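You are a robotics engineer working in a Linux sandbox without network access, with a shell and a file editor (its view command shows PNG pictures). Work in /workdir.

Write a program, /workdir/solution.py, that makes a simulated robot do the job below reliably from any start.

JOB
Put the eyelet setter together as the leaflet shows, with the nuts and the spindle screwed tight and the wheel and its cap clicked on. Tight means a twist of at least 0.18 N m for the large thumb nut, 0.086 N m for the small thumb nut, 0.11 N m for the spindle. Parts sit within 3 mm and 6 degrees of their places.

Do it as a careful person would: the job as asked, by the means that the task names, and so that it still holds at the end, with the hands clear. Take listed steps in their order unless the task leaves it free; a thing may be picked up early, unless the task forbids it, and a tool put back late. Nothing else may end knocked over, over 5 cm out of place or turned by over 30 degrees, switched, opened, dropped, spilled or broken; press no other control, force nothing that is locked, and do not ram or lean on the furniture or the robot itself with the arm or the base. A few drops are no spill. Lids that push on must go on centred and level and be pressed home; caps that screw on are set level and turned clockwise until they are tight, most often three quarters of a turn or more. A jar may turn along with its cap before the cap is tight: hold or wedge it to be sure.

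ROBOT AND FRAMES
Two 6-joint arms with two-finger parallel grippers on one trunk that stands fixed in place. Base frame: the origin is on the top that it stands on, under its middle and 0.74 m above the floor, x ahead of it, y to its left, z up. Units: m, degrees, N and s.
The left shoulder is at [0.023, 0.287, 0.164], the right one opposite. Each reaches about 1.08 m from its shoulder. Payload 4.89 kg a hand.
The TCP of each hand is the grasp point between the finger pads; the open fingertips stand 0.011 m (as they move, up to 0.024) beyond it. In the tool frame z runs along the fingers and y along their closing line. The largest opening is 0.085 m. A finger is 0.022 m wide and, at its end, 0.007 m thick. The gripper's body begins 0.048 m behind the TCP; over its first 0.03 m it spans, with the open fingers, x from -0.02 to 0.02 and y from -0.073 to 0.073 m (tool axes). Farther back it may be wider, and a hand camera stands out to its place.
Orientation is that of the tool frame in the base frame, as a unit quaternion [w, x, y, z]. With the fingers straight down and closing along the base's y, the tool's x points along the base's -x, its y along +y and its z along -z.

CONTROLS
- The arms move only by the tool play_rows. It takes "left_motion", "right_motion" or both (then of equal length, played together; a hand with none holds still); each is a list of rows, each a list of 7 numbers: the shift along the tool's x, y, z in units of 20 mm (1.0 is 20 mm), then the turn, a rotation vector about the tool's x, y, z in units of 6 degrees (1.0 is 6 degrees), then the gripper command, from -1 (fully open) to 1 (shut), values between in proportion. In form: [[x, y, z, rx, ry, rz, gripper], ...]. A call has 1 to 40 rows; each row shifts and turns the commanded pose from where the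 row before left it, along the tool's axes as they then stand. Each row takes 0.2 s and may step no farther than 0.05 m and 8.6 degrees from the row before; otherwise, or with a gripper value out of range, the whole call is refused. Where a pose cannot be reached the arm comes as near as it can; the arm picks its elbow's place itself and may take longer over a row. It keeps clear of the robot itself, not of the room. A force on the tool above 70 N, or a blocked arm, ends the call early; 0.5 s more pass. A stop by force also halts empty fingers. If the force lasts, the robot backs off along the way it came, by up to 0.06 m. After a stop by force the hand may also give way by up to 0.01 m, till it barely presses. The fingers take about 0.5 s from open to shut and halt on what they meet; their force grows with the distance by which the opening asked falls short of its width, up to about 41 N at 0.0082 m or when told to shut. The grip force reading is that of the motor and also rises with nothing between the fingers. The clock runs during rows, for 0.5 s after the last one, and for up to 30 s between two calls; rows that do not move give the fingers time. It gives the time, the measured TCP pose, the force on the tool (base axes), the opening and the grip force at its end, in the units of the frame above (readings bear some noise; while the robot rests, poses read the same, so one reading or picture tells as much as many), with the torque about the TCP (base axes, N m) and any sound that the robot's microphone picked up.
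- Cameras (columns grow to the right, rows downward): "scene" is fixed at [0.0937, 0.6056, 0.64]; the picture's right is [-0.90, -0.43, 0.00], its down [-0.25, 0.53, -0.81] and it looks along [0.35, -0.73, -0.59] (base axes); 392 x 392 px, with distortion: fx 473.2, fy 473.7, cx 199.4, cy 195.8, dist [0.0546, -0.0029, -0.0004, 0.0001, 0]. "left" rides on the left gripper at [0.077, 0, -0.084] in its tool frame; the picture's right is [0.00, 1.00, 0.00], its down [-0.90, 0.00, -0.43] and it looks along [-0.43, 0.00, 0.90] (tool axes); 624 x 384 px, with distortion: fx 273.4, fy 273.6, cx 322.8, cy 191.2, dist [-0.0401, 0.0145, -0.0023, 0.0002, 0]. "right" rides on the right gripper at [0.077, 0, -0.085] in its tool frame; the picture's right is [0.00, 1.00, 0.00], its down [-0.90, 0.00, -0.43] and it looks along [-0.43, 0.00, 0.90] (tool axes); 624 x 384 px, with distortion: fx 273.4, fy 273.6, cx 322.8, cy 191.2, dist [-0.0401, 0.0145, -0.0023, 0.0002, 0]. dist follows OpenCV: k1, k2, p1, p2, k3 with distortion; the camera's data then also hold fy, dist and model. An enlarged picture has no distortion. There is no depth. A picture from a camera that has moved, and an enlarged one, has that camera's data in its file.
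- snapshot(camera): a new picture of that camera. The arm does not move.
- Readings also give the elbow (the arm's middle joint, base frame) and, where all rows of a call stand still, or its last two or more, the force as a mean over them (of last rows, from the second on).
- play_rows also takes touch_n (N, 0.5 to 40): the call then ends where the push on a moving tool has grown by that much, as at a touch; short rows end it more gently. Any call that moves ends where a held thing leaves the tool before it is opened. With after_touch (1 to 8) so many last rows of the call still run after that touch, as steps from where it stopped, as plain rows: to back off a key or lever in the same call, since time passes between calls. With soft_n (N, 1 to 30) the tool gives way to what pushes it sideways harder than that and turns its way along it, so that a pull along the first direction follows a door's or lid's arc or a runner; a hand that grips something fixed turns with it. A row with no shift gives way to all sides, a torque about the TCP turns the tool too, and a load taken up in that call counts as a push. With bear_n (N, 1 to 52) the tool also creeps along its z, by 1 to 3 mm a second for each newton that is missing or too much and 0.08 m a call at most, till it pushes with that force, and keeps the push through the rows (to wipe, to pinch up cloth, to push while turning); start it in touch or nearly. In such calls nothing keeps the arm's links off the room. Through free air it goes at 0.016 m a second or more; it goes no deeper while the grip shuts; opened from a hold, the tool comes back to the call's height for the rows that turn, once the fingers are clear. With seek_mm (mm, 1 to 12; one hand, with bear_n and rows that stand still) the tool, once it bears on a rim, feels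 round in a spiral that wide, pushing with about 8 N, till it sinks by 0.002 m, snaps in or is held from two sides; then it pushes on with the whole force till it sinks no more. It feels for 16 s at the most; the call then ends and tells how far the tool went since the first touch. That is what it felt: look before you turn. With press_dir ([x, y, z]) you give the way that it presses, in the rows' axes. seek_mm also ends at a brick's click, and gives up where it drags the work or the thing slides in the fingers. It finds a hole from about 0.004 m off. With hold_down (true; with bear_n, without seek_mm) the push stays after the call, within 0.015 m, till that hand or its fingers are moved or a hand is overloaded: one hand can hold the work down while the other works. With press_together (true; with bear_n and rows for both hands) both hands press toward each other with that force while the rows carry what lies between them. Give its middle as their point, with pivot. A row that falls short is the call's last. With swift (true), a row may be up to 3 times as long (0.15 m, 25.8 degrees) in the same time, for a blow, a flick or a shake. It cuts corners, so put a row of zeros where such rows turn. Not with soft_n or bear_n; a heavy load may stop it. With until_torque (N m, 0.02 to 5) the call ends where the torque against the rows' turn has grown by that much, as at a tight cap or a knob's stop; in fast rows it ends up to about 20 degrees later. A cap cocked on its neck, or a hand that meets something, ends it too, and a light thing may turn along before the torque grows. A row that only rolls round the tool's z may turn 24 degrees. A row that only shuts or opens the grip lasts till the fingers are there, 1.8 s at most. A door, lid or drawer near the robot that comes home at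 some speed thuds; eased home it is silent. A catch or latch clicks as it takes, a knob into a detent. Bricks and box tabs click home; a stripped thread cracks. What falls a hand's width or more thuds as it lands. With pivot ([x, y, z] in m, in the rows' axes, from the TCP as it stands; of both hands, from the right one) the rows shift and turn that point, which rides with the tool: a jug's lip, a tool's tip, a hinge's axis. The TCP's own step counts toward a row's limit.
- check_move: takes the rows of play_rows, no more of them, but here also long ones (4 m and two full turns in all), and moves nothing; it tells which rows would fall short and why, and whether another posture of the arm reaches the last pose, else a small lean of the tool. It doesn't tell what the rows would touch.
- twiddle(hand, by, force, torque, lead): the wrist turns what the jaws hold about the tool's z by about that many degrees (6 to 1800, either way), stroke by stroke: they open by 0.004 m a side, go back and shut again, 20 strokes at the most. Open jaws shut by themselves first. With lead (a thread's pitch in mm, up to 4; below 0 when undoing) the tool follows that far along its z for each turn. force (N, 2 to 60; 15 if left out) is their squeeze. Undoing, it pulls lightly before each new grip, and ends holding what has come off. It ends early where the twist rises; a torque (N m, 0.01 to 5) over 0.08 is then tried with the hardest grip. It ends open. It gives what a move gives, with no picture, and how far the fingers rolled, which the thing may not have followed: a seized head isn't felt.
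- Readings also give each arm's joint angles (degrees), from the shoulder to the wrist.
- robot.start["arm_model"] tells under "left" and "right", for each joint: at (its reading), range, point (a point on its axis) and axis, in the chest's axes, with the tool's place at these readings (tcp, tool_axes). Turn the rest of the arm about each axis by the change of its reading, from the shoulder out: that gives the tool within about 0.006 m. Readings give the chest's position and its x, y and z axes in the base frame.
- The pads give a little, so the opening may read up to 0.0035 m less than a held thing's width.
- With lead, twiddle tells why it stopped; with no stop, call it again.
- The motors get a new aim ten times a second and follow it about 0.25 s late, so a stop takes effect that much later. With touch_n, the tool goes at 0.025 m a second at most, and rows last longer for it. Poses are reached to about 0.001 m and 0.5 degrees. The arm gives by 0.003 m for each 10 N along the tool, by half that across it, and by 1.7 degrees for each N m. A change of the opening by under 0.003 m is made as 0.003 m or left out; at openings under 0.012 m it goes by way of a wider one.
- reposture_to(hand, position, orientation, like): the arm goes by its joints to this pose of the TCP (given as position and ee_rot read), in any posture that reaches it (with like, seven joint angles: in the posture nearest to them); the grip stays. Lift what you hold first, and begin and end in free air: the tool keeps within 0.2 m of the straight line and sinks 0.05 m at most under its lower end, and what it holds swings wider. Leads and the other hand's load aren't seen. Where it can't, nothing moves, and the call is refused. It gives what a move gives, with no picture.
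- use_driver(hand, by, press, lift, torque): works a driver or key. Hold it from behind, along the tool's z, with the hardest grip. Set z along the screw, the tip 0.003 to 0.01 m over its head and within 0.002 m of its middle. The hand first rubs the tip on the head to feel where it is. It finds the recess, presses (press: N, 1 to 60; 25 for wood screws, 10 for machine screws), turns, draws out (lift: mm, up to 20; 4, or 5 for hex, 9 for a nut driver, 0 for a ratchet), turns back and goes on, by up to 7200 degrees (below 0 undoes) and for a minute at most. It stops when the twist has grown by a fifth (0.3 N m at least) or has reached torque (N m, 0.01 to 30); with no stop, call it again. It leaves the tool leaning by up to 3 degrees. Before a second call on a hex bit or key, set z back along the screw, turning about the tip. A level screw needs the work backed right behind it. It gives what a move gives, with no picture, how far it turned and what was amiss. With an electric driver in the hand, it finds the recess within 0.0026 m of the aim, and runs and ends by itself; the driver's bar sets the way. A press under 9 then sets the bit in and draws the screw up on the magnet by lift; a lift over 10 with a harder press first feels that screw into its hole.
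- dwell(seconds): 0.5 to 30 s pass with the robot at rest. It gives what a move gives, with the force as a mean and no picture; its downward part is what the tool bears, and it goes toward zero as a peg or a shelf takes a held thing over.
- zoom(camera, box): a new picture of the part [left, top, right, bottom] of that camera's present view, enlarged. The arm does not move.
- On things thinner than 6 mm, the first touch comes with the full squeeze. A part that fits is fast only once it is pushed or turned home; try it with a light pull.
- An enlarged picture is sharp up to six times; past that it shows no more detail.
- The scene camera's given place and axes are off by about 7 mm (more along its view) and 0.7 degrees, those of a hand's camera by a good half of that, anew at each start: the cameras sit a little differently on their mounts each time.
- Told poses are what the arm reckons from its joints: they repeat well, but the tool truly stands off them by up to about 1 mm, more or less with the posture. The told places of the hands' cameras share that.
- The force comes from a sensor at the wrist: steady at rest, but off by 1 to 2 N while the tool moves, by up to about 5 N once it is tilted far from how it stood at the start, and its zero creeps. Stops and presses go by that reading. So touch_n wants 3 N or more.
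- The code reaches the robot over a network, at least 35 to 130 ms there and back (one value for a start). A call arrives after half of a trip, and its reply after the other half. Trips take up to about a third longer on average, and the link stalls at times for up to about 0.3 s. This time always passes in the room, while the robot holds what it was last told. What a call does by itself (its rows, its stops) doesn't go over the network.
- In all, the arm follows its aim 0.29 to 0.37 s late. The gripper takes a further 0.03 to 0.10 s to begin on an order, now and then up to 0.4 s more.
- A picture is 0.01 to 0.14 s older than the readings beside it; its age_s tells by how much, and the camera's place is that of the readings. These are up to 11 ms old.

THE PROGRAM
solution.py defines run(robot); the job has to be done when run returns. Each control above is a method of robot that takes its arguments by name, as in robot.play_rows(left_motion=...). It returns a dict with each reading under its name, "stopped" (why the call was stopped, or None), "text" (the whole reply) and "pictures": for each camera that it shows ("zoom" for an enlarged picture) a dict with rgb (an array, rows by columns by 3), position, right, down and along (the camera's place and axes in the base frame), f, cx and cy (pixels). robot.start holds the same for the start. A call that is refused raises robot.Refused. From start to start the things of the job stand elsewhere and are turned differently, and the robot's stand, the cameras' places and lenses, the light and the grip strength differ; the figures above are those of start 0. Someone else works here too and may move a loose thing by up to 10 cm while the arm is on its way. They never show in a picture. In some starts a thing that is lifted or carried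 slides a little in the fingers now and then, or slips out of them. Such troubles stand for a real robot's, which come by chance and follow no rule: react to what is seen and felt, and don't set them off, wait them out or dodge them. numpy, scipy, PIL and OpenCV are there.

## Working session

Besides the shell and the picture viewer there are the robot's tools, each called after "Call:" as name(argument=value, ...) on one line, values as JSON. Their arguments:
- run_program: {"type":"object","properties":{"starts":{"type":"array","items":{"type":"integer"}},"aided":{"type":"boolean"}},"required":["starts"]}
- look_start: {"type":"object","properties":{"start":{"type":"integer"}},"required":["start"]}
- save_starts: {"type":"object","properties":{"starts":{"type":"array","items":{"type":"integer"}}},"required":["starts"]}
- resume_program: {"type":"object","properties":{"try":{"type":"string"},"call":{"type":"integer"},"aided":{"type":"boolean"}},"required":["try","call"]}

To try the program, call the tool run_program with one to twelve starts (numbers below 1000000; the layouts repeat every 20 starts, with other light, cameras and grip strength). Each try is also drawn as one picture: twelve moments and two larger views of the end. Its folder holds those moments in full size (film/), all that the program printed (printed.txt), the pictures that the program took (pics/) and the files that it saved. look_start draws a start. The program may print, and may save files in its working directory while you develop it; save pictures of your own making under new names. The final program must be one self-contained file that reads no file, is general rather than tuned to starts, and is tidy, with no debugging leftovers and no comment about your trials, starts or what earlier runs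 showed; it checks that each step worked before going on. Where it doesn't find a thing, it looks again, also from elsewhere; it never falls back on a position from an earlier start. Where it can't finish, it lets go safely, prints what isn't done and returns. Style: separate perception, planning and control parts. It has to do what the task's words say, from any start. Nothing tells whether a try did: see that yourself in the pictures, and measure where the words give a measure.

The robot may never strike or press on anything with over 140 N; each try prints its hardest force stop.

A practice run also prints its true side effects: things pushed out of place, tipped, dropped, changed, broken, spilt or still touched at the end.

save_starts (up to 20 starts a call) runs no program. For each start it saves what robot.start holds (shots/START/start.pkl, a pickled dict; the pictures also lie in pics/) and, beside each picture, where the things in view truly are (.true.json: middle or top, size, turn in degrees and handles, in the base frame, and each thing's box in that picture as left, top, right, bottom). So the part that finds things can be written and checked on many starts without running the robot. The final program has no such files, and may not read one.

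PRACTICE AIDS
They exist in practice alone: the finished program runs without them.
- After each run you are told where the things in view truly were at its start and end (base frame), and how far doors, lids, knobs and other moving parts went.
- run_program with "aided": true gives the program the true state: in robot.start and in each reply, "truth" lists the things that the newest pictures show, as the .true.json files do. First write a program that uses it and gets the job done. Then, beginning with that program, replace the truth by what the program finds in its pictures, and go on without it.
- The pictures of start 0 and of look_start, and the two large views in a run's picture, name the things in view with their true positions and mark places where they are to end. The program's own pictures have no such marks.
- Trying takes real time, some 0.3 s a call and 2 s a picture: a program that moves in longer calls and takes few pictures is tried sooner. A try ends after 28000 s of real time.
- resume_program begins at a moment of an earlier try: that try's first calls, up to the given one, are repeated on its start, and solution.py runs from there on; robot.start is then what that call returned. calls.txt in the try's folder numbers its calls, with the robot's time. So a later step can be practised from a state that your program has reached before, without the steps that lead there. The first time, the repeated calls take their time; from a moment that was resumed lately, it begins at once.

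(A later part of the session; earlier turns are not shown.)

```bash
cd /workdir && cat src/d_see.py src/e_find.py
```

```text
# ======================================================================================
# Perception: pictures, and fitting shapes to their edges
# ======================================================================================

def told_camera(picture):
    axes = np.array([picture["right"], picture["down"], picture["along"]]).T
    return Pose(picture["position"], Rotation.from_matrix(axes).as_matrix())


@dataclass
class CameraFix:
    """How a hand's camera really sits, in the frame in which it is told to sit."""
    pose: Pose = field(default_factory=Pose)


class View:
    """A picture without distortion, and the camera that took it."""

    def __init__(self, picture, fix, tool, gap):
        self.picture, self.fix, self.tool, self.gap = picture, fix, tool, gap
        self.rgb = np.ascontiguousarray(picture["rgb"])
        self.f, self.centre = picture["f"], np.array([picture["cx"], picture["cy"]])
        self.size = np.array(self.rgb.shape[1::-1])
        self.told = told_camera(picture)
        self.smooth = cv2.GaussianBlur(self.rgb.astype(np.float32), (0, 0), 0.8)
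        self.fingers = Thing(Kind("fingers", Shape(finger_boxes(gap))), tool)

    @property
    def pose(self):
        return self.told @ self.fix.pose

    @cached_property
    def colours(self):
        return colour_masks(self)

    def shrunk(self, scale):
        rgb = cv2.resize(self.rgb, None, fx=scale, fy=scale, interpolation=cv2.INTER_AREA)
        cx, cy = (self.centre + 0.5) * scale - 0.5
        return View({**self.picture, "rgb": rgb, "f": self.f * scale, "cx": cx, "cy": cy}, self.fix, self.tool, self.gap)

    def project(self, points):
        seen = self.pose.local(points)
        return seen[..., :2] / np.maximum(seen[..., 2:], 1e-3) * self.f + self.centre

    def shows(self, pixels, border=3):
        return ((pixels > border) & (pixels < self.size - 1 - border)).all(axis=-1)

    def pixel_size(self, point):
        return max(float(self.pose.local(point)[2]), 0.02) / self.f

    def on_level(self, pixels, z):
        """Where the rays through the pixels meet the level z."""
        pose = self.pose
        flat = (np.asarray(pixels, float) - self.centre) / self.f
        rays = np.concatenate([flat, np.ones_like(flat[..., :1])], axis=-1) @ pose.R.T
        return pose.p + rays * (z - pose.p[2]) / np.minimum(rays[..., 2:], -0.05)

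    def sample(self, image, pixels):
        pixels = pixels.astype(np.float32)
        return cv2.remap(image, pixels[..., 0], pixels[..., 1], cv2.INTER_LINEAR, borderMode=cv2.BORDER_REPLICATE)

    def cover(self, things, grown=0):
        """The pixels that the things take up, and those so many pixels around them."""
        mask = np.zeros(self.rgb.shape[:2], np.uint8)
        for thing in things:
            for hull in thing.kind.shape.hulls:
                pixels = np.clip(self.project(thing.pose.at(hull)), -2e4, 2e4)
                cv2.fillConvexPoly(mask, cv2.convexHull(pixels.round().astype(np.int32)), 1)
        if grown:
            mask = cv2.dilate(mask, cv2.getStructuringElement(cv2.MORPH_ELLIPSE, (2 * grown + 1, 2 * grown + 1)))
        return mask.astype(bool)

    def outline(self, thing, others=()):
        """The points of a thing's edges that this picture shows, and their tangents, in the thing's frame."""
        eye = self.pose.p
        points, tangents = thing.kind.shape.edges(thing.pose.local(eye))
        rays = unit(points - thing.pose.local(eye))
        keep = self.shows(self.project(thing.pose.at(points))) & (np.abs((rays * tangents).sum(axis=1)) < 0.98)
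        points, tangents = points[keep], tangents[keep]
        keep = ~thing.kind.shape.hides(points, thing.pose.local(eye))
        toward = unit(eye - thing.middle)
        for other in (self.fingers, *others):
            apart = norm(np.cross(other.middle - thing.middle, toward))
            if other is not thing and apart < other.kind.shape.radius + thing.kind.shape.radius:
                margin = 1.0 * MM if other is self.fingers else -0.12 * MM
                keep[keep] = ~other.hides(thing.pose.at(points[keep]), eye, margin)
        return points[keep], tangents[keep]

    def normals(self, points, tangents):
        pixels = self.project(points)
        along = unit(self.project(points + tangents * 0.1 * MM) - pixels)
        return pixels, np.c_[-along[:, 1], along[:, 0]]

    def nearest_edges(self, pixels, normals, reach):
        """Along each normal: how many pixels away the likeliest edge lies, and how clear it is (0 to 1)."""
        steps = np.arange(-reach - 2, reach + 3)
        along = np.c_[normals[:, 1], -normals[:, 0]]
        strips = [self.sample(self.smooth, (pixels + side * along)[:, None] + normals[:, None] * steps[:, None])
                  for side in (-1.5, 0, 1.5)]
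        profile = sum(strips) / 3
        across = np.linalg.norm(profile[:, 2:] - profile[:, :-2], axis=2) / 2
        askew = np.linalg.norm(strips[2] - strips[0], axis=2)[:, 2:-2] / 3
        slope, steps = across[:, 1:-1], steps[2:-2]
        peak = (slope >= across[:, :-2]) & (slope > across[:, 2:])
        clear = peak * slope ** 2 / (slope ** 2 + (2 * askew) ** 2 + 9)
        best = (clear * slope / (slope + 5) * np.exp(-(steps / reach) ** 2)).argmax(axis=1)
        rows = np.arange(len(best))
        a, b, c = (across[rows, best + k] for k in range(3))
        return steps[best] + np.clip((a - c) / np.minimum(2 * (a - 2 * b + c), -1e-6), -0.5, 0.5), clear[rows, best]


def leeway(across=50.0, up=0.4, tilt=0.15, spin=30.0):
    """How far a pose may be off: millimetres along, and degrees about, the level axes and the vertical."""
    return np.r_[across * MM, across * MM, up * MM, np.radians([tilt, tilt, spin])]


def twist_between(a, b):
    return np.r_[b.p - a.p, Rotation.from_matrix(b.R @ a.R.T).as_rotvec()]


def edge_equations(view, pose, points, tangents, reach):
    """How the edge points move with a twist of the pose and of the camera, where they should go, and their weight."""
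    points = pose.at(points)
    pixels, normals = view.normals(points, tangents @ pose.R.T)
    size = view.pixel_size(points.mean(axis=0))
    offsets, clear = view.nearest_edges(pixels, normals, int(np.clip(np.ceil(reach / size), 2, 40)))
    seen = view.pose.local(points)
    in_camera = np.c_[normals, -(normals * seen[:, :2]).sum(axis=1) / seen[:, 2]] * view.f / seen[:, 2:]
    in_world = in_camera @ view.pose.R.T
    turned = view.fix.pose.R.T
    jacobian = np.c_[in_world, np.cross(points - pose.p, in_world), -in_camera @ turned,
                     -np.cross(seen, in_camera) @ turned]
    noise = max(0.6, 0.15 * MM / size)
    return jacobian / noise, offsets / noise, clear * min(1.0, 60 / len(points)), np.full(len(points), reach / size / noise)


def fit(views, things, spread, reach=2.0 * MM, others=(), near=None, fix=None, axes=np.eye(3)):
    """Moves the things, as one body, till their edges lie on those of the pictures; gives their new poses.

    spread says how far they may be off along and about the axes, and near = (point, distance) favours the edges
    around a point. With fix, the camera's mount is put right as well.
    """
    first = Pose(things[0].middle)
    frame, relative = first, [first.inverse() @ thing.pose for thing in things]
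    unknowns = 12 if fix else 6
    weighed = block_diag(axes, axes, np.eye(6)) / np.r_[spread, [6 * MM] * 3, np.radians([0.6] * 3)]
    stiffness = (weighed @ weighed.T)[:unknowns, :unknowns]
    reaches = np.r_[np.geomspace(reach, 0.3 * MM, 4 + int(np.log2(1 + reach / MM))), 0.3 * MM]
    for step, reach in enumerate(reaches):
        if step % 3 == 0:
            moved = [Thing(thing.kind, frame @ pose) for thing, pose in zip(things, relative)]
            outlines = []
            for view in views:
                found = [(pose, *view.outline(thing, [*moved, *others])) for thing, pose in zip(moved, relative)]
                points = np.vstack([pose.at(p) for pose, p, _ in found])
                if len(points) >= 8:
                    outlines.append((view, points, np.vstack([t @ pose.R.T for pose, _, t in found])))
        if not outlines:
            break
        equations = [edge_equations(view, frame, points, tangents, reach) for view, points, tangents in outlines]
        jacobian, offsets, weights, scale = (np.concatenate(column) for column in zip(*equations))
        jacobian = jacobian[:, :unknowns]
        if near:
            apart = np.linalg.norm(frame.at(np.vstack([points for _, points, _ in outlines])) - near[0], axis=1)
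            weights = weights * 4 / (1 + (apart / near[1]) ** 4)
        so_far = np.r_[twist_between(first, frame), twist_between(Pose(), fix.pose) if fix else []]
        change = np.zeros(unknowns)
        for shrink in 0.7 ** np.arange(1, 7):
            robust = weights / (1 + ((offsets - jacobian @ change) / np.maximum(1.0, scale * shrink)) ** 2)
            change = np.linalg.solve(jacobian.T @ (jacobian * robust[:, None]) + stiffness,
                                     jacobian.T @ (robust * offsets) - stiffness @ so_far)
        frame = frame.nudged(change[:6])
        if fix:
            fix.pose = fix.pose.nudged(change[6:])
    return [frame @ pose for pose in relative]


# ======================================================================================
# Perception: finding things
# ======================================================================================

DIRECTIONS = 8


def colour_masks(view):
    """Where the picture could show each material, glare and reflections allowed for."""
    hue, sat, value = cv2.split(cv2.cvtColor(view.smooth / 255, cv2.COLOR_RGB2HSV))

    def tint(first, last, palest, deepest=1.0):
        return ((hue - first) % 360 < last - first) & (sat >= palest) & (sat <= deepest)

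    white = (value > 0.9) & (sat < 0.14)
    glints = cv2.dilate(cv2.morphologyEx(value, cv2.MORPH_TOPHAT, np.ones((7, 7))), np.ones((3, 3))) > 0.12
    return {"red": tint(-25, 13, 0.1), "orange": tint(10, 35, 0.38), "brass": tint(25, 75, 0.1) | white,
            "green": tint(100, 182, 0.15), "wood": tint(20, 65, 0.1, 0.7) | white,
            "black": ((value < 0.38) | ((sat < 0.24) & (value < 0.75))) & ~glints,
            "steel": (sat < 0.22) | tint(185, 260, 0) | tint(15, 65, 0, 0.55) | (value < 0.3),
            "mat": tint(190, 226, 0.12, 0.52) & (value > 0.3),
            "table": tint(22, 66, 0.03, 0.58) & (value > 0.4)}


def edge_maps(view):
    """For each of some directions, how clear an edge lies across it at or beside each pixel; and the edges' strength."""
    dx, dy = (cv2.Sobel(view.smooth, cv2.CV_32F, *order, scale=1 / 8) for order in ((1, 0), (0, 1)))
    xx, yy, xy = (dx * dx).sum(axis=2), (dy * dy).sum(axis=2), (dx * dy).sum(axis=2)
    power = np.hypot(xx - yy, 2 * xy)
    angle = np.arctan2(2 * xy, xx - yy) / 2
    grid = np.stack(np.meshgrid(*map(np.arange, view.size)), axis=-1)
    step = np.stack([np.cos(angle), np.sin(angle)], axis=-1)
    ridge = (power >= view.sample(power, grid + step)) & (power >= view.sample(power, grid - step))
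    clear = ridge * power / (power + 40)
    maps = [cv2.dilate(clear * np.cos(angle - k * np.pi / DIRECTIONS) ** 12, np.ones((3, 3))) for k in range(DIRECTIONS)]
    return np.array([cv2.GaussianBlur(m.astype(np.float32), (0, 0), 0.7) for m in maps]), np.sqrt(power)


def edge_match(view, thing, others=()):
    """How much of a thing's outline a picture bears out, from 0 to 1; None if it shows too little of it."""
    points, tangents = view.outline(thing, others)
    if len(points) < 25:
        return None
    pixels, normals = view.normals(thing.pose.at(points), tangents @ thing.pose.R.T)
    slack = max(0.9, 0.35 * MM / view.pixel_size(thing.middle))
    offsets, clear = view.nearest_edges(pixels, normals, int(np.ceil(1.5 * slack)))
    return float((clear * np.exp(-0.5 * (offsets / slack) ** 2)).mean()) / thing.kind.crisp


def match(view, thing, others=()):
    """The same, lowered where the colour is wrong."""
    edges = edge_match(view, thing, others)
    if edges is None:
        return None
    eye = view.pose.p
    before = [other for other in others if norm(other.middle - eye) < norm(thing.middle - eye) and other.kind.colour]
    holes = [Thing(Kind("hole", Shape([hole])), thing.pose) for hole in thing.kind.shape.bores]
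    tinted = view.colours[thing.kind.colour][view.cover([thing]) & ~view.cover([view.fingers, *holes, *before])]
    return edges * min(1.0, (tinted.sum() + 1) / (len(tinted) + 1) / 0.65)


def attitudes(kind, stage):
    """The ways in which a thing may lie. Stage 0: as it is laid out; 1: fallen over; 2: leaning on something."""
    step = min(15.0, 0.25 / kind.shape.radius)
    half_turn = not kind.round and kind is not FENCE

    def around(rotation, step=step, whole=360):
        return [turn(Z, yaw) @ rotation for yaw in np.arange(0, whole, step)]

    if not kind.round:
        tilts = [[np.eye(3)], [turn(X, 90)], [turn(X, a) for a in (30, 60, 120, 150)]][stage]
        return [R for tilt in tilts for R in around(tilt, whole=180 if half_turn else 360)]
    if kind is SPINDLE:
        return [around(turn(Y, 90)), [np.eye(3), turn(Y, 180)], around(turn(Y, 70)) + around(turn(Y, 110))][stage]
    if stage == 0:
        return [np.eye(3)]
    if stage == 1:
        return around(turn(Y, 90), whole=180) if kind.reversible else around(turn(Y, 90)) + [turn(Y, 180)]
    return [R for tilt in range(18, 80 if kind.reversible else 170, 18) for R in around(turn(Y, tilt), 24)]


class Search:
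    """One picture, prepared for the search of things that lie on the bench."""

    PAD = 130

    def __init__(self, view, bench, known):
        self.bench = bench
        middle = view.on_level(view.size / 2, 0)
        self.view = view = view.shrunk(min(1.0, view.pixel_size(middle) / (0.9 * MM)))
        maps, strength = edge_maps(view)
        on_mat = view.cover([bench.mat])
        plain = np.where(on_mat, view.colours["mat"], view.colours["table"])
        plain |= view.cover([bench.mat], 3) & ~cv2.erode(on_mat.astype(np.uint8), np.ones((7, 7))).astype(bool)
        odd = (~plain | (strength > 25)).astype(np.uint8)
        hidden = view.cover([view.fingers, *known], 2)
        places = view.on_level(np.stack(np.meshgrid(*map(np.arange, view.size)), axis=-1), 0)
        self.free = cv2.morphologyEx(odd, cv2.MORPH_CLOSE, np.ones((5, 5))).astype(bool) & ~hidden & bench.holds(places)
        maps[:, view.cover([view.fingers, *known])] = 0.25
        self.maps = np.pad(maps, ((0, 0), (self.PAD,) * 2, (self.PAD,) * 2), constant_values=0.25)

    def strike_out(self, thing):
        self.free &= ~self.view.cover([thing], 2)

    def windows(self, colour):
        """Boxes of pixels in which the middle of a thing of that colour could be."""
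        mask = cv2.morphologyEx((self.free & self.view.colours[colour]).astype(np.uint8), cv2.MORPH_CLOSE, np.ones((15, 15)))
        mask = cv2.morphologyEx(mask, cv2.MORPH_OPEN, np.ones((7, 7)))
        for rows, columns in ndimage.find_objects(ndimage.label(mask)[0]):
            us, vs = (np.linspace(s.start, s.stop, (s.stop - s.start) // 50 + 2).astype(int) for s in (columns, rows))
            for u0, u1 in zip(us, us[1:]):
                for v0, v1 in zip(vs, vs[1:]):
                    if mask[v0:v1, u0:u1].sum() > 40:
                        yield u0, v0, u1, v1

    def guesses(self, kind, rotations):
        """For each window the best rough pose."""
        view, shape = self.view, kind.shape
        tinted = np.pad((self.free & view.colours[kind.colour]).astype(np.float32), self.PAD)
        for u0, v0, u1, v1 in self.windows(kind.colour):
            anchor = np.array([u0 + u1, v0 + v1]) // 2
            floor = self.bench.floor(view.on_level(anchor, 15 * MM))
            maps = sliding_window_view(self.maps, (v1 - v0, u1 - u0), axis=(1, 2))
            tints = sliding_window_view(tinted, (v1 - v0, u1 - u0))

            def corners(pixels):
                return (np.clip(np.round(pixels - anchor), -self.PAD, self.PAD).astype(int) + self.PAD + [u0, v0]).T[::-1]

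            best = None
            for rotation in rotations:
                height = floor - ((shape.vertices - shape.middle) @ rotation[2]).min()
                pose = Pose(view.on_level(anchor, height) - rotation @ shape.middle, rotation)
                points, tangents, face = rough_looks(shape, tuple(np.round(unit(pose.local(view.pose.p) - shape.middle) * 6)))
                pixels, normals = view.normals(pose.at(points), tangents @ rotation.T)
                bins = np.round(np.arctan2(normals[:, 1], normals[:, 0]) / np.pi * DIRECTIONS).astype(int) % DIRECTIONS
                total = maps[(bins, *corners(pixels))].mean(axis=0)
                total *= np.minimum(1.0, tints[tuple(corners(view.project(pose.at(face))))].mean(axis=0) / 0.6)
                if best is None or total.max() > best.score:
                    v, u = np.unravel_index(total.argmax(), total.shape)
                    middle = view.on_level([u0 + u, v0 + v], height)
                    best = Thing(kind, Pose(middle - rotation @ shape.middle, rotation), float(total.max()))
            yield best


def some(indices, count):
    return indices[np.linspace(0, len(indices) - 1, min(len(indices), count)).astype(int)]


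@lru_cache(maxsize=None)
def rough_looks(shape, direction):
    """Some of the edge points that a shape shows from afar, their tangents, and some points within its outline."""
    eye = shape.middle + 0.4 * unit(direction)
    points, tangents = shape.edges(eye)
    shown = some(np.flatnonzero(~shape.hides(points, eye) & (np.abs(tangents @ unit(direction)) < 0.97)), 90)
    inner = shape.middle + 0.8 * (shape.skin - shape.middle)
    return points[shown], tangents[shown], inner[some(np.flatnonzero(shape.contains(inner, MM)), 30)]


def confirm(views, guess, others, spread, reach=3 * MM):
    """Fits a guess to each picture that shows it; gives the best fit with the mean score."""
    fits = []
    for view in views:
        if view.shows(view.project(guess.middle), 8):
            thing = Thing(guess.kind, fit([view], [guess], spread, reach, others)[0])
            thing.score = match(view, thing, others)
            fits += [thing] * (thing.score is not None)
    if not fits:
        return Thing(guess.kind, guess.pose)
    return Thing(guess.kind, max(fits, key=lambda thing: thing.score).pose, float(np.mean([thing.score for thing in fits])))


STAGE_LEEWAY = leeway(5, 0.5, 0.3, 10), leeway(5, 1, 4, 10), leeway(5, 5, 15, 15)


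def distinct(guesses, count):
    """The best guesses, without those that repeat a better one."""
    kept = []
    for guess in sorted(guesses, key=lambda guess: -guess.score):
        axis = 2 if guess.kind.round else 0
        if not any(norm(guess.middle - other.middle) < 4 * MM and guess.pose.R[:, axis] @ other.pose.R[:, axis] > 0.9
                   for other in kept):
            kept.append(guess)
    return kept[:count]
```

```bash
cd /workdir && cat src/e_know.py src/g_control.py
```

```text
def best_explanation(candidates, wanted, least):
    """The set of candidates with the best scores in which none overlap and no kind is there too often."""
    candidates = [thing for thing in candidates if thing.score > least]
    if not candidates:
        return []
    rows = [[thing.kind is kind for thing in candidates] for kind in wanted]
    limits = list(wanted.values())
    for i, a in enumerate(candidates):
        for b in candidates[:i]:
            if a.overlaps(b):
                rows.append([thing is a or thing is b for thing in candidates])
                limits.append(1)
    gains = np.array([thing.score - 0.8 * least for thing in candidates])
    chosen = milp(-gains, constraints=LinearConstraint(np.array(rows, float), ub=limits), integrality=1, bounds=Bounds(0, 1)).x
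    return [thing for thing, take in zip(candidates, chosen) if take > 0.5]


def right_way_up(thing):
    """Turns a thing's frame over if it fits as well that way and stands nearer upright then."""
    if thing.kind.reversible and thing.pose.tilt > 90:
        thing.pose = thing.pose.turned(turn(thing.pose.R[:, 0], 180), thing.middle)
    return thing


def find_base(view):
    """Rough places of what could be the base, the likeliest first."""
    mask = cv2.morphologyEx(view.colours["green"].astype(np.uint8), cv2.MORPH_OPEN, np.ones((3, 3)))
    slab_size = BASE.shape.solids[0].high - BASE.shape.solids[0].low
    places = []
    for contour in cv2.findContours(mask, cv2.RETR_EXTERNAL, cv2.CHAIN_APPROX_NONE)[0]:
        points = view.on_level(contour[:, 0], MAT_TOP + slab_size[2])[:, :2]
        middle, sides, yaw = cv2.minAreaRect(points.astype(np.float32))
        misfit = norm(np.sort(sides) - slab_size[:2])
        if misfit < 0.06:
            places.append((misfit, Pose([*middle, MAT_TOP], turn(Z, yaw + 90 * (sides[0] > sides[1])))))
    return [pose for _, pose in sorted(places, key=lambda place: place[0])]


class Bench:
    """What is known of the work place and of where the parts are."""

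    def __init__(self, base, arm_feet):
        self.base = Thing(BASE, base)
        self.mat = Thing(MAT, Pose(base.p + [0.09, 0, -MAT_TOP]))
        self.leaflet = Thing(LEAFLET, Pose(base.p + [0.157, 0, 0], turn(Y, -54)))
        self.mast = Thing(MAST, Pose())
        self.robot = [self.mast] + [Thing(ARM_FOOT, Pose([*foot[:2], 0])) for foot in arm_feet]
        self.holders, self.loose, self.fitted = [], [], []

    @property
    def setter(self):
        return [self.base, *self.fitted]

    @property
    def things(self):
        return [*self.setter, *self.holders, *self.loose, self.leaflet, *self.robot]

    @property
    def top(self):
        return max(thing.top for thing in self.setter)

    def missing(self):
        return Counter(step.kind for step in STEPS) - Counter(thing.kind for thing in self.loose + self.fitted)

    def floor(self, point):
        return MAT_TOP if MAT.shape.solids[0].contains(self.mat.pose.local([*point[:2], MM])) else 0.0

    def holds(self, points):
        """Whether parts could lie at these places."""
        return (points[..., 0] > 0.02) & (np.abs(points[..., 1] - self.mat.pose.p[1]) < 0.42)

    def empty_holders(self, but):
        taken = [thing.middle for thing in self.loose if thing is not but]
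        return [holder for holder in self.holders if all(norm((holder.middle - middle)[:2]) > 0.015 for middle in taken)]

    def in_holder(self, kind, holder):
        return Pose(holder.pose.p + Z * (HOLDER.shape.high[2] - kind.shank))

    def fit_furniture(self, views):
        self.mat.pose = fit(views, [self.mat], leeway(30, 0.01, 0.01, 3), 15 * MM, self.things)[0]
        self.leaflet.pose = fit(views, [self.leaflet], leeway(30, 0.01, 0.5, 3), 15 * MM)[0]

    def search(self, views, bars=(0.42, 0.42, 0.3)):
        """Looks in the pictures for the parts that aren't accounted for; bars are the least scores of each stage."""
        searches = [Search(view, self, self.things) for view in views]
        candidates = []
        for stage, least in enumerate(bars):
            wanted = self.missing() + Counter({HOLDER: 4 * (not self.holders)})
            for kind, count in wanted.items():
                guesses = [guess for search in searches for guess in search.guesses(kind, attitudes(kind, stage))]
                for guess in distinct(guesses, count + 4):
                    candidates.append(confirm(views, guess, self.things, STAGE_LEEWAY[stage]))
            self.adopt(best_explanation(candidates, wanted, least), searches)
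            wanted = self.missing()
            candidates += [confirm(views, Thing(kind, self.in_holder(kind, holder)), self.things, leeway(0.5))
                           for kind in wanted if kind.shank for holder in self.holders if stage == 0]
            candidates = [thing for thing in candidates if thing.kind in wanted and not any(map(thing.overlaps, self.things))]
            self.adopt(best_explanation(candidates, wanted, least), searches)
            if not self.missing():
                break

    def adopt(self, things, searches):
        for thing in things:
            (self.holders if thing.kind is HOLDER else self.loose).append(right_way_up(thing))
            for search in searches:
                search.strike_out(thing)

    def move_setter(self, pose):
        """Puts the base there, and with it all that is fitted."""
        change = pose @ self.base.pose.inverse()
        for thing in self.setter:
            thing.pose = change @ thing.pose

    def locate_setter(self, view, point, others=()):
        """Finds the base anew in a picture, most exactly around a point; True if the picture bears it out."""
        others, before = [*self.loose, *self.holders, *others], self.base.pose
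        for reach, near in ((5 * MM, None), (1 * MM, (point, 0.07))):
            self.move_setter(fit([view], self.setter, leeway(10, 0.01, 0.01, 5), reach, others, near)[0])
        self.base.score = edge_match(view, self.base, [*self.fitted, *others]) or 0.0
        if self.base.score < 0.35:
            self.move_setter(before)
        return self.base.score >= 0.35

    def seat(self, step):
        """Where the step's part belongs."""
        seat = self.base.pose @ step.seat
        if step.host is not BASE:
            host = self.host(step)
            seat.p[:2] = host.pose.at(Z * host.kind.shape.high[2])[:2]
        return seat

    def host(self, step):
        return next(thing for thing in self.setter if thing.kind is step.host)

    def look_above_seat(self, views, step, heights):
        """The step's part at whichever of these heights above its place the pictures bear out best."""
        fits = [confirm(views, Thing(step.kind, self.seat(step).shifted(Z * height)), self.setter, leeway(0.6, 0.05, 0.05, 1), MM)
                for height in heights]
        return max(fits, key=lambda thing: thing.score + 0.1 * (thing is fits[0]))


def turned_over(thing):
    """The poses in which a thing looks much the same."""
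    kind, pose = thing.kind, thing.pose
    if kind is FENCE:
        return [pose.turned(turn(pose.axis, 180), thing.middle)]
    hold = kind.holds[0]
    pivot = pose.at(Z * (hold.low + hold.high) / 2) if abs(pose.tilt - 90) < 20 else thing.middle
    return [] if kind.reversible else [pose.turned(turn(pose.R[:, 0], 180), pivot)]


def look_closely(view, thing, others):
    """A resting thing's exact pose and score, from a picture taken close by."""
    fits = [confirm([view], Thing(thing.kind, pose), others, leeway(8, 0.05, 0.05, 10))
            for pose in (thing.pose, *turned_over(thing))]
    fits = [confirm([view], found, others, leeway(2, 0.05, 0.05, 3)) for found in fits]
    return max(fits, key=lambda found: found.score)


def look_in_jaws(view, kind, held, slide=0.0, reach=2 * MM):
    """A thing that the jaws hold about so, with its pose in the tool frame.

    It may be off across the jaws, and with slide also along the tool and turned about the closing line.
    """
    spread = np.r_[6 * MM, 0.5 * MM, (0.05 + 6 * slide) * MM, np.radians([0.1, 0.1 + 15 * slide, 0.1])]
    thing = Thing(kind, fit([view], [Thing(kind, view.tool @ held)], spread, reach, axes=view.tool.R)[0])
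    return Thing(kind, view.tool.inverse() @ thing.pose, edge_match(view, thing) or 0.0)


@dataclass(eq=False)
class Load(Thing):
    """A part in the hand, with its pose in the tool frame."""
    width: float = 0.0
    view: View = None               # taken when the pose was known
    seen: Thing = None              # as it looked then

    def follow(self, view):
        """Brings the pose up to date with a new picture, from how the looks have changed."""
        now = look_in_jaws(view, self.kind, self.seen.pose)
        if norm(now.middle - self.seen.middle) > 0.45 * MM or now.score < 0.75 * self.seen.score:
            before = look_in_jaws(self.view, self.kind, self.seen.pose, 1)
            starts = [before.pose.turned(turn(Y, angle), Z * tip_reach(self.width) * 0.8) for angle in (0, -12, 12)]
            now = max((look_in_jaws(view, self.kind, start, 1, reach * MM) for start in starts for reach in (2, 7)),
                      key=lambda thing: thing.score)
            self.pose = now.pose @ before.pose.inverse() @ self.pose
            self.view, self.seen = view, now
        self.score = now.score

# ======================================================================================
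# Control
# ======================================================================================

ROW_SHIFT, ROW_TURN, MOST_ROWS = 0.02, 6.0, 40
READING_NOISE = np.diag(np.repeat([0.3 * MM, np.radians(0.12)], 3) ** 2)


def rows_between(start, poses, openings):
    """The rows of play_rows that lead from start through the poses, each with its opening of the jaws."""
    rows = []
    for pose, opening in zip(poses, np.broadcast_to(openings, len(poses))):
        step = start.inverse() @ pose
        spin = np.degrees(Rotation.from_matrix(step.R).as_rotvec())
        rows.append(np.r_[step.p / ROW_SHIFT, spin / ROW_TURN, np.clip(1 - 2 * opening / WIDEST_GAP, -1, 1)].round(7).tolist())
        start = pose
    return rows


def rolled(start, degrees, step=23.5):
    """The poses of a clockwise roll about the tool's axis."""
    count = int(np.ceil(abs(degrees) / step))
    return [start.turned(turn(start.axis, degrees * (i + 1) / count)) for i in range(count)]


class Hand:
    """One arm: its readings and the moves that it can make.

    Rows start from the commanded pose, which can't be read. So it is tracked here as aim, with the covariance doubt.
    """

    def __init__(self, robot, side):
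        self.robot, self.side = robot, side
        self.arm = Arm(robot.start, side)
        self.opening = WIDEST_GAP
        self.snaps = 0              # heard so far
        self.read(robot.start)
        self.lose_aim()
        picture = robot.start["pictures"][side]
        self.lens = picture["f"], np.array([picture["cx"], picture["cy"]]), np.array(picture["rgb"].shape[1::-1])
        self.told_mount = self.arm.tool_at_start.inverse() @ told_camera(picture)
        self.fix = CameraFix()

    # ---- readings

    def read(self, reply):
        w, x, y, z = reply[self.side + "_ee_rot"]
        self.pose = Pose(reply[self.side + "_position"], Rotation.from_quat([x, y, z, w]).as_matrix())
        self.force = np.array(reply[self.side + "_force"])
        self.torque = np.array(reply[self.side + "_wrist_torque"])
        self.gap = reply[self.side + "_finger_gap"]
        self.stopped = reply["stopped"]
        self.snaps += "snap" in reply.get("heard", "")

    def learn_aim(self):
        """Takes a reading in free air as one more noisy measure of the commanded pose."""
        if not self.is_at(self.aim):
            return self.lose_aim()
        gain = self.doubt @ np.linalg.inv(self.doubt + READING_NOISE)
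        self.aim = self.aim.nudged(gain @ twist_between(self.aim, self.pose))
        self.doubt = self.doubt - gain @ self.doubt + 0.02 * READING_NOISE

    def lose_aim(self):
        """After a call that moved the commanded pose by itself."""
        self.aim, self.doubt = self.pose, READING_NOISE

    def rest(self, seconds=0.5):
        """Gives the mean force at rest."""
        self.read(self.robot.dwell(seconds=seconds))
        return self.force

    # ---- moves

    def play(self, poses, openings=None, **options):
        """Runs one call through the poses; True if nothing stopped it."""
        rows = rows_between(self.aim, poses, self.opening if openings is None else openings)
        self.read(self.robot.play_rows(**{self.side + "_motion": rows}, **options))
        lever = np.eye(6)
        lever[:3, 3:] = np.cross(np.eye(3), poses[-1].p - self.aim.p).T
        self.aim, self.doubt = poses[-1], lever @ self.doubt @ lever.T
        if openings is not None:
            self.opening = openings[-1]
        if self.stopped and "touch_n" not in options:
            self.lose_aim()
        return self.stopped is None

    def travel(self, *goals, step=0.04):
        """Goes through the goals in free air; True if the hand arrived."""
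        for way in (goals, goals[-1:]):
            poses = self.arm.path(self.aim, way, step)
            for first in range(0, len(poses), MOST_ROWS):
                if not self.play(poses[first:first + MOST_ROWS]):
                    return False
            if not self.is_at(self.aim):
                self.rest(1.0)
            self.learn_aim()
            if self.is_at(goals[-1]):
                return True
        return False

    def is_at(self, pose):
        miss = twist_between(pose, self.pose)
        return norm(miss[:3]) < 3 * MM and norm(miss[3:]) < np.radians(1.5)

    def feel_down(self, goal, heights, newtons):
        """Goes through heights above the goal, a row each, until something is felt; True if it was."""
        for first in range(0, len(heights), MOST_ROWS):
            if not self.play([goal.shifted(Z * height) for height in heights[first:first + MOST_ROWS]], touch_n=newtons):
                self.aim = goal.shifted(Z * (self.pose.p[2] - goal.p[2]))
                self.doubt[2, 2] += READING_NOISE[2, 2]
                return True
        return False

    def nudge(self, shift):
        """A small move, after which the readings are a steady mean."""
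        self.play([self.aim.shifted(shift)] * 4)

    def press(self, newtons):
        """Pushes down harder and harder, up to this force, until something snaps; then eases off."""
        snaps, start, idle = self.snaps, self.aim.p[2], self.force[2]
        while self.snaps == snaps and self.force[2] - idle < newtons and start - self.pose.p[2] < 6 * MM:
            self.nudge(-Z * 1.5 * MM)
            if self.stopped:
                break
        self.nudge(Z * (self.pose.p[2] - self.aim.p[2]))

    def jaws(self, opening):
        self.play([self.aim], [opening])

    def regrip(self, pose, wide, tight):
        """Lets go, rolls back to the pose, and takes hold again."""
        poses = self.arm.path(self.aim, [self.aim.turned(turn_between(self.aim.axis, pose.axis))], 0.01)
        poses += self.arm.path(poses[-1], [Pose(pose.p, poses[-1].R), pose], 0.01)
        self.play([self.aim, *poses, pose, pose], [wide] * (len(poses) + 2) + [tight])

    def twist(self, degrees, torque):
        """Rolls clockwise until the torque has grown by so much; True if it has."""
        if self.play(rolled(self.aim, degrees), until_torque=torque):
            return False
        self.rest()
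        self.lose_aim()
        return True

    def wind_up(self, degrees, torque):
        """Rolls clockwise bit by bit until it bears this torque; gives the most that it bore."""
        most = 0.0
        for pose in rolled(self.aim, degrees, 2.0):
            self.play([pose] * 2)
            most = max(most, self.torque[2])
            if most > torque:
                break
        return most

    def can_reach(self, *goals):
        poses = self.arm.path(self.aim, goals, step=0.15, spin=30.0)
        rows = rows_between(self.aim, poses, self.opening)
        try:
            return "fall short" not in self.robot.check_move(**{self.side + "_motion": rows})["text"]
        except self.robot.Refused:
            return False

    # ---- camera

    @property
    def camera(self):
        return self.pose @ self.told_mount @ self.fix.pose

    def photo(self, point, width):
        """An enlarged picture that shows about this width around a point."""
        f, centre, size = self.lens
        seen = self.camera.local(point)
        half = np.clip(f * width / seen[2], size[0] / 6, size[0]) * size / size[0] / 2
        middle = np.clip(centre + f * seen[:2] / seen[2], half, size - half)
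        box = [float(v) for v in (*(middle - half), *(middle + half))]
        picture = self.robot.zoom(camera=self.side, box=box)["pictures"]["zoom"]
        return View(picture, self.fix, told_camera(picture) @ self.told_mount.inverse(), self.gap)
```

```bash
cd /workdir && cat src/f_plan.py
```

```text
# ======================================================================================
# Planning
# ======================================================================================

DOWN = np.diag([-1.0, 1.0, -1.0])
MOST_ROLL = 170
UPRIGHT = 12                        # a thing that is tilted by less counts as upright
LEAST_REACH = 0.275                 # from the shoulder to the wrist
CALIBRATION_POSES = (-120, (0, 0, 0.27)), (0, (0.03, 0.04, 0.18)), (120, (-0.02, 0, 0.19)), (0, (0.02, -0.06, 0.29))


def pointing(yaw, pitch=0.0):
    """The tool pointing down, with its camera behind it as seen along the heading yaw, and pitched back."""
    return turn(Z, yaw) @ turn(Y, pitch) @ DOWN


class Arm:
    """The build of one arm, as far as the choice of poses and paths needs it."""

    def __init__(self, start, side):
        model = start["arm_model"][side]
        chest = Pose(start["chest position"], np.array(start["chest axes"]).T)
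        axes = Rotation.from_matrix(chest.R @ np.array(model["tool_axes"]).T).as_matrix()
        self.tool_at_start = Pose(start[side + "_position"], axes)
        self.foot = chest.at(model["point"][0])
        self.outward = float(np.sign(self.foot[1]))

    def facing(self, pose):
        """The heading of the plane in which the arm bends."""
        reach = (pose.p - pose.axis * 0.242 - self.foot)[:2]
        return heading(reach) + self.outward * np.degrees(np.arcsin(min(1.0, 0.134 / norm(reach))))

    def wrist(self, pose):
        """The middles of the three wrist housings."""
        sideways = turn(Z, self.facing(pose)) @ Y
        last = pose.p - pose.axis * 0.242
        middle = last - 0.1 * unit(np.cross(pose.axis, sideways))
        return np.array([last, middle, middle + 0.127 * self.outward * sideways])

    def angles(self, pose):
        """The tool's lean from straight down, and its yaw as the last joint counts it."""
        lean = turn_between(-Z, pose.axis)
        yaw, facing = heading(-(lean.T @ pose.R)[:, 0]), self.facing(pose)
        return Rotation.from_matrix(lean).as_rotvec(), facing + wrap(yaw - facing)

    def roll(self, pose):
        """How far the last joint is from the middle of its range."""
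        return self.angles(pose)[1] - self.facing(pose)

    def path(self, start, goals, step, spin=7.8):
        """Poses, a row apart, along straight lines; the last joint never passes the end of its range."""
        poses = []
        for goal in goals:
            (lean0, yaw0), (lean1, yaw1) = self.angles(start), self.angles(goal)
            leaning = np.degrees(norm(lean1 - lean0))
            count = int(np.ceil(max(norm(goal.p - start.p) / step, leaning / (0.8 * spin), 1e-9)))
            room = count * np.sqrt(max(spin ** 2 - (leaning / count) ** 2, 0)) / (1.0 if leaning < 2 else 1.25)
            swept = np.clip(yaw1 - yaw0, -room, room)
            for t in np.arange(1, count + 1) / count:
                lean = Rotation.from_rotvec(lean0 + t * (lean1 - lean0)).as_matrix()
                poses.append(Pose(start.p + t * (goal.p - start.p), lean @ pointing(yaw0 + t * swept)))
            rest, last = yaw1 - yaw0 - swept, poses[-1]
            rolls = int(np.ceil(abs(rest) / (2.8 * spin) - 1e-9))
            poses += [last.turned(turn(-last.axis, rest * (i + 1) / rolls)) for i in range(rolls)]
            start = goal
        return poses


def eye_pose(mount, eye, target):
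    """The tool pose at which its camera, at eye, has the things that lie as far ahead as target in clear view."""
    slope = np.degrees(np.arctan2(target[0] - eye[0], eye[2] - target[2]))
    axes = pointing(0, angle_between(turn(Y, 11) @ mount.axis, Z) - slope)
    return Pose(np.asarray(eye) - axes @ mount.p, axes)


class Room:
    """What a hand has to keep clear of."""

    def __init__(self, bench, arm, but=()):
        self.bench, self.arm, self.but = bench, arm, but
        self.points = np.vstack([thing.skin for thing in bench.things if thing not in but])
        self.tall = np.vstack([thing.skin for thing in (*bench.setter, bench.leaflet, bench.mast)])

    def headroom(self, points):
        """How far points are above the mat or the table. Beside and behind the mat, unknown things may stand."""
        beyond = np.abs(self.bench.mat.pose.local(points)[:, :2]) - MAT.shape.high[:2]
        ground = np.where((beyond < 2 * MM).all(axis=1), MAT_TOP, 0.0)
        strange = np.all([beyond[:, 1] > 0.055, *(np.linalg.norm(points - thing.middle, axis=1) > 0.08 for thing in self.but)], axis=0)
        ground[strange] = 0.08
        ground[(beyond[:, 0] > 0) & (points[:, 0] > self.bench.mat.pose.p[0])] = 1.0
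        return points[:, 2] - ground

    def clearance(self, tool, gap, load=None):
        """The least distance from the hand, and from what it holds, to anything else; below 0 if it can't be there."""
        shape = gripper_shape(round(gap, 3))
        heights = self.headroom(tool.at(shape.vertices)) - np.where(shape.vertices[:, 2] > -0.03, 0.5 * MM, 0.012)
        wrist = self.arm.wrist(tool)
        cramped = abs(self.arm.roll(tool)) > MOST_ROLL or norm(wrist[0] - self.arm.foot) < LEAST_REACH
        if cramped or heights.min() < 0 or self.headroom(wrist).min() < 0.07:
            return -1.0
        near = self.points[np.linalg.norm(self.points - tool.at([0.01, 0, -0.06]), axis=1) < 0.17]
        distances = [0.04, np.linalg.norm(self.tall[:, None] - wrist, axis=2).min() - 0.06]
        if len(near):
            distances.append(shape.distance(tool.local(near)).min())
            if load:
                distances.append(load.kind.shape.distance((tool @ load.pose).local(near)).min())
        return float(min(distances))

    def route(self, start, goal, gap, load=None):
        """The corners of the lowest clear way: straight up, across, straight down."""
        def at(pose, height, axes=None):
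            return Pose([*pose.p[:2], height], pose.R if axes is None else axes)

        lowest = max(start.p[2], goal.p[2]) if norm((goal.p - start.p)[:2]) > 0.005 else min(start.p[2], goal.p[2])
        ways = []
        for height in [lowest, *np.arange(lowest + 0.03, 0.33, 0.03)]:
            up, over = at(start, height), at(goal, height)
            for turning in ([], [at(goal, height, start.R)], [at(start, height, goal.R)]):
                poses = self.arm.path(up, [*turning, over], 0.025)
                least = min(self.clearance(self.within_roll(pose), gap, load) for pose in poses)
                ways.append((least, [up, *turning, over, goal]))
                if least > 0.018:
                    return ways[-1][1]
        return max(ways, key=lambda way: way[0])[1]

    def within_roll(self, tool):
        roll = self.arm.roll(tool)
        return tool.turned(turn(-tool.axis, np.clip(roll, 1 - MOST_ROLL, MOST_ROLL - 1) - roll))

    def ranked(self, options, enough=0.012, least=2.0 * MM):
        """Of (choice, tool pose, gap, cost) the choices that are clear, the roomiest and cheapest first."""
        scored = []
        for choice, tool, gap, cost in options:
            clearance = self.clearance(tool, gap)
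            if clearance > least:
                scored.append((min(clearance, enough) / MM - cost - abs(self.arm.roll(tool)) / 120, choice))
        return [choice for _, choice in sorted(scored, key=lambda pair: -pair[0])]


@dataclass
class Grasp:
    """Where the tool is in the frame of a thing."""
    tool: Pose
    width: float

    def opening(self, play=0.009):
        return min(self.width + play, WIDEST_GAP)


def straight_grasp(kind, spin=0.0, along=0.0):
    return Grasp(Pose([along, 0, kind.tips + tip_reach(kind.width)], pointing(spin)), kind.width)


def straight_grasps(room, thing):
    """The clear grasps along the axis of an upright thing, the best first."""
    kind = thing.kind
    if thing.pose.tilt > UPRIGHT:
        return []
    if kind.round:
        grasps = [straight_grasp(kind, spin) for spin in range(0, 360, 15)]
    else:
        grasps = [straight_grasp(kind, spin, along * MM) for spin in (0, 180) for along in (0, 8, -8, 15, -15)]
    return room.ranked((grasp, thing.pose @ grasp.tool, grasp.opening(), abs(grasp.tool.p[0]) / (4 * MM)) for grasp in grasps)


def approaches(room, thing):
    """Poses of the tool at a thing from which the hand could go on to take it, the best first."""
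    tools = [thing.pose @ grasp.tool for grasp in straight_grasps(room, thing)[:4]]
    for leans in ((0,), (28, -28)):
        above = [Pose(thing.middle + 0.03 * Z, pointing(yaw, lean)) for yaw in range(0, 360, 45) for lean in leans]
        tools += room.ranked((tool, tool.shifted(0.02 * Z), thing.kind.width, 0) for tool in above)[:2]
    return tools


def viewpoints(room, point, yaw, lowest, gap):
    """Clear poses from which the hand's camera sees a point from about this heading, the lowest first."""
    for height, aside, lean in product(lowest + np.arange(4) * 0.04, (0, 25, -25), (0, 25, -25)):
        axes = pointing(yaw + aside, lean)
        tool = Pose(point - axes[:, 2] * height, axes)
        if room.clearance(tool, gap) > 0.015:
            yield tool


def lean_headings(thing):
    """The headings toward which the tool can lean and still close level on a thing's flanks."""
    if UPRIGHT < thing.pose.tilt < 180 - UPRIGHT:
        return [heading(thing.pose.axis)]
    return thing.pose.yaw + np.arange(0, 360, 45 if thing.kind.round else 90)


def slanted_grasp(thing, goal, goal_floor, floor, axes, hold, along=0.0):
    """A grasp with the tool's axes so, and with the pads clear of the floor there and at the goal.

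    The pads meet the hold so far along the thing from its middle. None if they would miss it.
    """
    kind, pose = thing.kind, thing.pose
    axes = pose.R.T @ axes
    width = hold.width if kind.round or abs(axes[1, 1]) > 0.7 else 2 * kind.shape.high[0]
    tip = Z * (hold.low + hold.high) / 2 + (Z if kind.round else X) * along + axes[:, 2] * min(9 * MM, 0.45 * width)
    for frame, level in ((pose, floor), (goal, goal_floor)):
        lack = level + 1.5 * MM - frame.at(tip + np.outer([1, -1], axes[:, 0]) * 11 * MM)[:, 2].min()
        tip = tip + max(lack, 0) * frame.R[2]
    flank = Pose(tip, axes).local(np.outer(np.arange(hold.low, hold.high, 0.5 * MM), Z) + X * along * (not kind.round))
    covered = ((np.abs(flank[:, 0]) < 11 * MM) & (flank[:, 2] < 0)).sum() * 0.5 * MM
    grasp = Grasp(Pose(tip - axes[:, 2] * tip_reach(width), axes), width)
    snug = gripper_shape(round(width + 2 * MM, 3)).distance(grasp.tool.local(kind.shape.skin)).min() > 0
    return grasp if snug and width < WIDEST_GAP - 0.008 and covered >= 4 * MM else None


def leaning(toward, lean, flipped):
    """The axes of the tool as it leans toward a heading, with its camera on the one or the other side."""
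    return pointing(toward + 180, -lean) if flipped else pointing(toward, lean)


def squared(thing):
    """The nearest attitude in which a thing stands, or lies on its side."""
    pose = thing.pose
    return turn(turn(Z, heading(pose.axis)) @ Y, -wrap(pose.tilt, 90)) @ pose.R


def resting(kind, rotation, spot, floor):
    """The pose of a thing that is turned so and rests on the floor with its middle over the spot."""
    shape = kind.shape
    middle = np.r_[spot[:2], floor - ((shape.vertices - shape.middle) @ rotation[2]).min()]
    return Pose(middle - rotation @ shape.middle, rotation)


def free_spots(room, thing):
    """Roomy places on the mat, the nearest to the thing first."""
    spots = [room.bench.mat.pose.at([x, y, MAT_TOP]) for x in np.arange(-0.21, 0.02, 0.03) for y in np.arange(-0.28, 0.29, 0.04)]
    spots = [spot for spot in spots if 0.3 < norm((spot - room.arm.foot)[:2]) < 0.7]
    roominess = [min(np.linalg.norm((room.points - spot)[:, :2], axis=1).min() - thing.kind.shape.radius, 0.07) for spot in spots]
    order = np.argsort([norm(spot - thing.middle) - 8 * space for spot, space in zip(spots, roominess)])
    return [spots[i] for i in order[:4] if roominess[i] > 0.015]


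def places_for(room, thing, rotation):
    """Where a thing that is turned so can be put: (pose, the level around it, holder or None)."""
    bench, kind = room.bench, thing.kind
    if kind.shank and Pose(R=rotation).tilt < UPRIGHT:
        holders = sorted(bench.empty_holders(thing), key=lambda holder: norm(holder.middle - thing.middle))
        return [(Pose(bench.in_holder(kind, holder).p, rotation), holder.top, holder) for holder in holders]
    return [(resting(kind, rotation, spot, MAT_TOP), MAT_TOP, None) for spot in free_spots(room, thing)]


def rightings(room, thing):
    """Ways to set a thing upright, or on its side if it is upside down: (grasp, goal poses, holder or None)."""
    pose, floor = thing.pose, room.bench.floor(thing.middle)
    swing = pose.tilt if pose.tilt < 110 else pose.tilt - 90
    for toward in lean_headings(thing) if swing > UPRIGHT else ():
        places = places_for(room, thing, turn(turn(Z, toward) @ Y, -swing) @ pose.R)
        for flipped, share, (goal, level, holder) in product((False, True), (0.35, 0.45, 0.25), places):
            grasp = slanted_grasp(thing, goal, level, floor, leaning(toward, share * swing, flipped), thing.kind.holds[0])
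            if grasp and room.clearance(pose @ grasp.tool, grasp.opening()) > 3 * MM:
                yield grasp, spun(room, goal, grasp, holder), holder


def spun(room, goal, grasp, holder=None):
    """The goal, turned about the vertical in the ways that leave the hand room, the best first."""
    room = Room(room.bench, room.arm, [holder, *room.but]) if holder else room
    goals = [goal.turned(turn(Z, yaw)) for yaw in range(0, 360, 20)]
    return room.ranked(((goal, goal @ grasp.tool, grasp.opening(), 0) for goal in goals), enough=0.02, least=5 * MM)


def any_grasps(thing, goal, goal_floor, floor):
    """The grasps with which a thing can be moved as it lies, the surest first."""
    kind = thing.kind
    offsets = (0, 6 * MM, -6 * MM) if kind.round else (0, 0.015, -0.015, 0.03, -0.03)
    for hold, along, lean, toward, flipped in product(kind.holds, offsets, (0, 15, -15, 28, -28),
                                                      lean_headings(thing), (False, True)):
        yield slanted_grasp(thing, goal, goal_floor, floor, leaning(toward, lean, flipped), hold, along)
    if kind is SPINDLE and abs(thing.pose.tilt - 90) < UPRIGHT:
        yield from (endwise_grasp(thing, side) for side in (90, -90))


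def endwise_grasp(thing, side):
    """A grasp on the end faces of the thickest part of a lying thing, above its thin ends."""
    thick, thin = thing.kind.holds[:2]
    length = thick.high - thick.low
    place = thing.pose.at(Z * (thick.low + length / 2)) + Z * (thin.width / 2 + MM + tip_reach(length))
    return Grasp(thing.pose.inverse() @ Pose(place, pointing(heading(thing.pose.axis) + side)), length)


def is_handy(room, thing):
    """Whether a thing can be taken straight, or be set upright, where it lies."""
    return bool(straight_grasps(room, thing)) or any(goals for _, goals, _ in rightings(room, thing))


def shiftings(room, thing):
    """Ways to move a thing, as it lies, to where it can be grasped better: (grasp, goal poses, holder or None)."""
    for goal, level, holder in places_for(room, thing, thing.pose.R):
        for grasp in filter(None, any_grasps(thing, goal, level, room.bench.floor(thing.middle))):
            if room.clearance(thing.pose @ grasp.tool, grasp.opening()) > 1.5 * MM:
                moved = (Thing(thing.kind, pose) for pose in spun(room, goal, grasp, holder))
                better = (there.pose for there in moved if is_handy(room, there))
                yield grasp, list(islice(better, 3)), holder


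def fitting_spin(room, step, grasp):
    """By how much the step's part should be turned about its axis for the hand to have room; None if it has none."""
    seat = room.bench.seat(step).shifted(Z * (step.last_stretch + 2 * MM))
    if step.pitch and angle_between(grasp.tool.axis, -Z) < 2:
        tool = room.bench.seat(step) @ grasp.tool
        return stroke_range(room, tool, grasp.opening(0.007))[0].yaw - tool.yaw
    spins = range(0, 360, 15) if step.kind.round else (0,) if step.kind is FENCE else (0, 180)
    options = ((spin, seat.turned(turn(Z, spin)) @ grasp.tool, grasp.opening(0.008), 0) for spin in spins)
    return next(iter(room.ranked(options, least=0.0)), None)


def stroke_range(room, tool, gap):
    """The widest clear sweep of the tool about its own axis: the pose at its start, and how far it goes clockwise."""
    middle = tool.turned(turn(Z, -room.arm.roll(tool)))
    rolls = np.arange(-MOST_ROLL + 4, MOST_ROLL - 3, 6)
    clear = [room.clearance(middle.turned(turn(Z, roll)), gap) > 1.5 * MM for roll in rolls]
    runs = [rolls[run] for run, in ndimage.find_objects(ndimage.label(clear)[0])]
    widest = max(runs, key=len, default=[0])
    return middle.turned(turn(Z, widest[-1])), float(widest[-1] - widest[0])
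```

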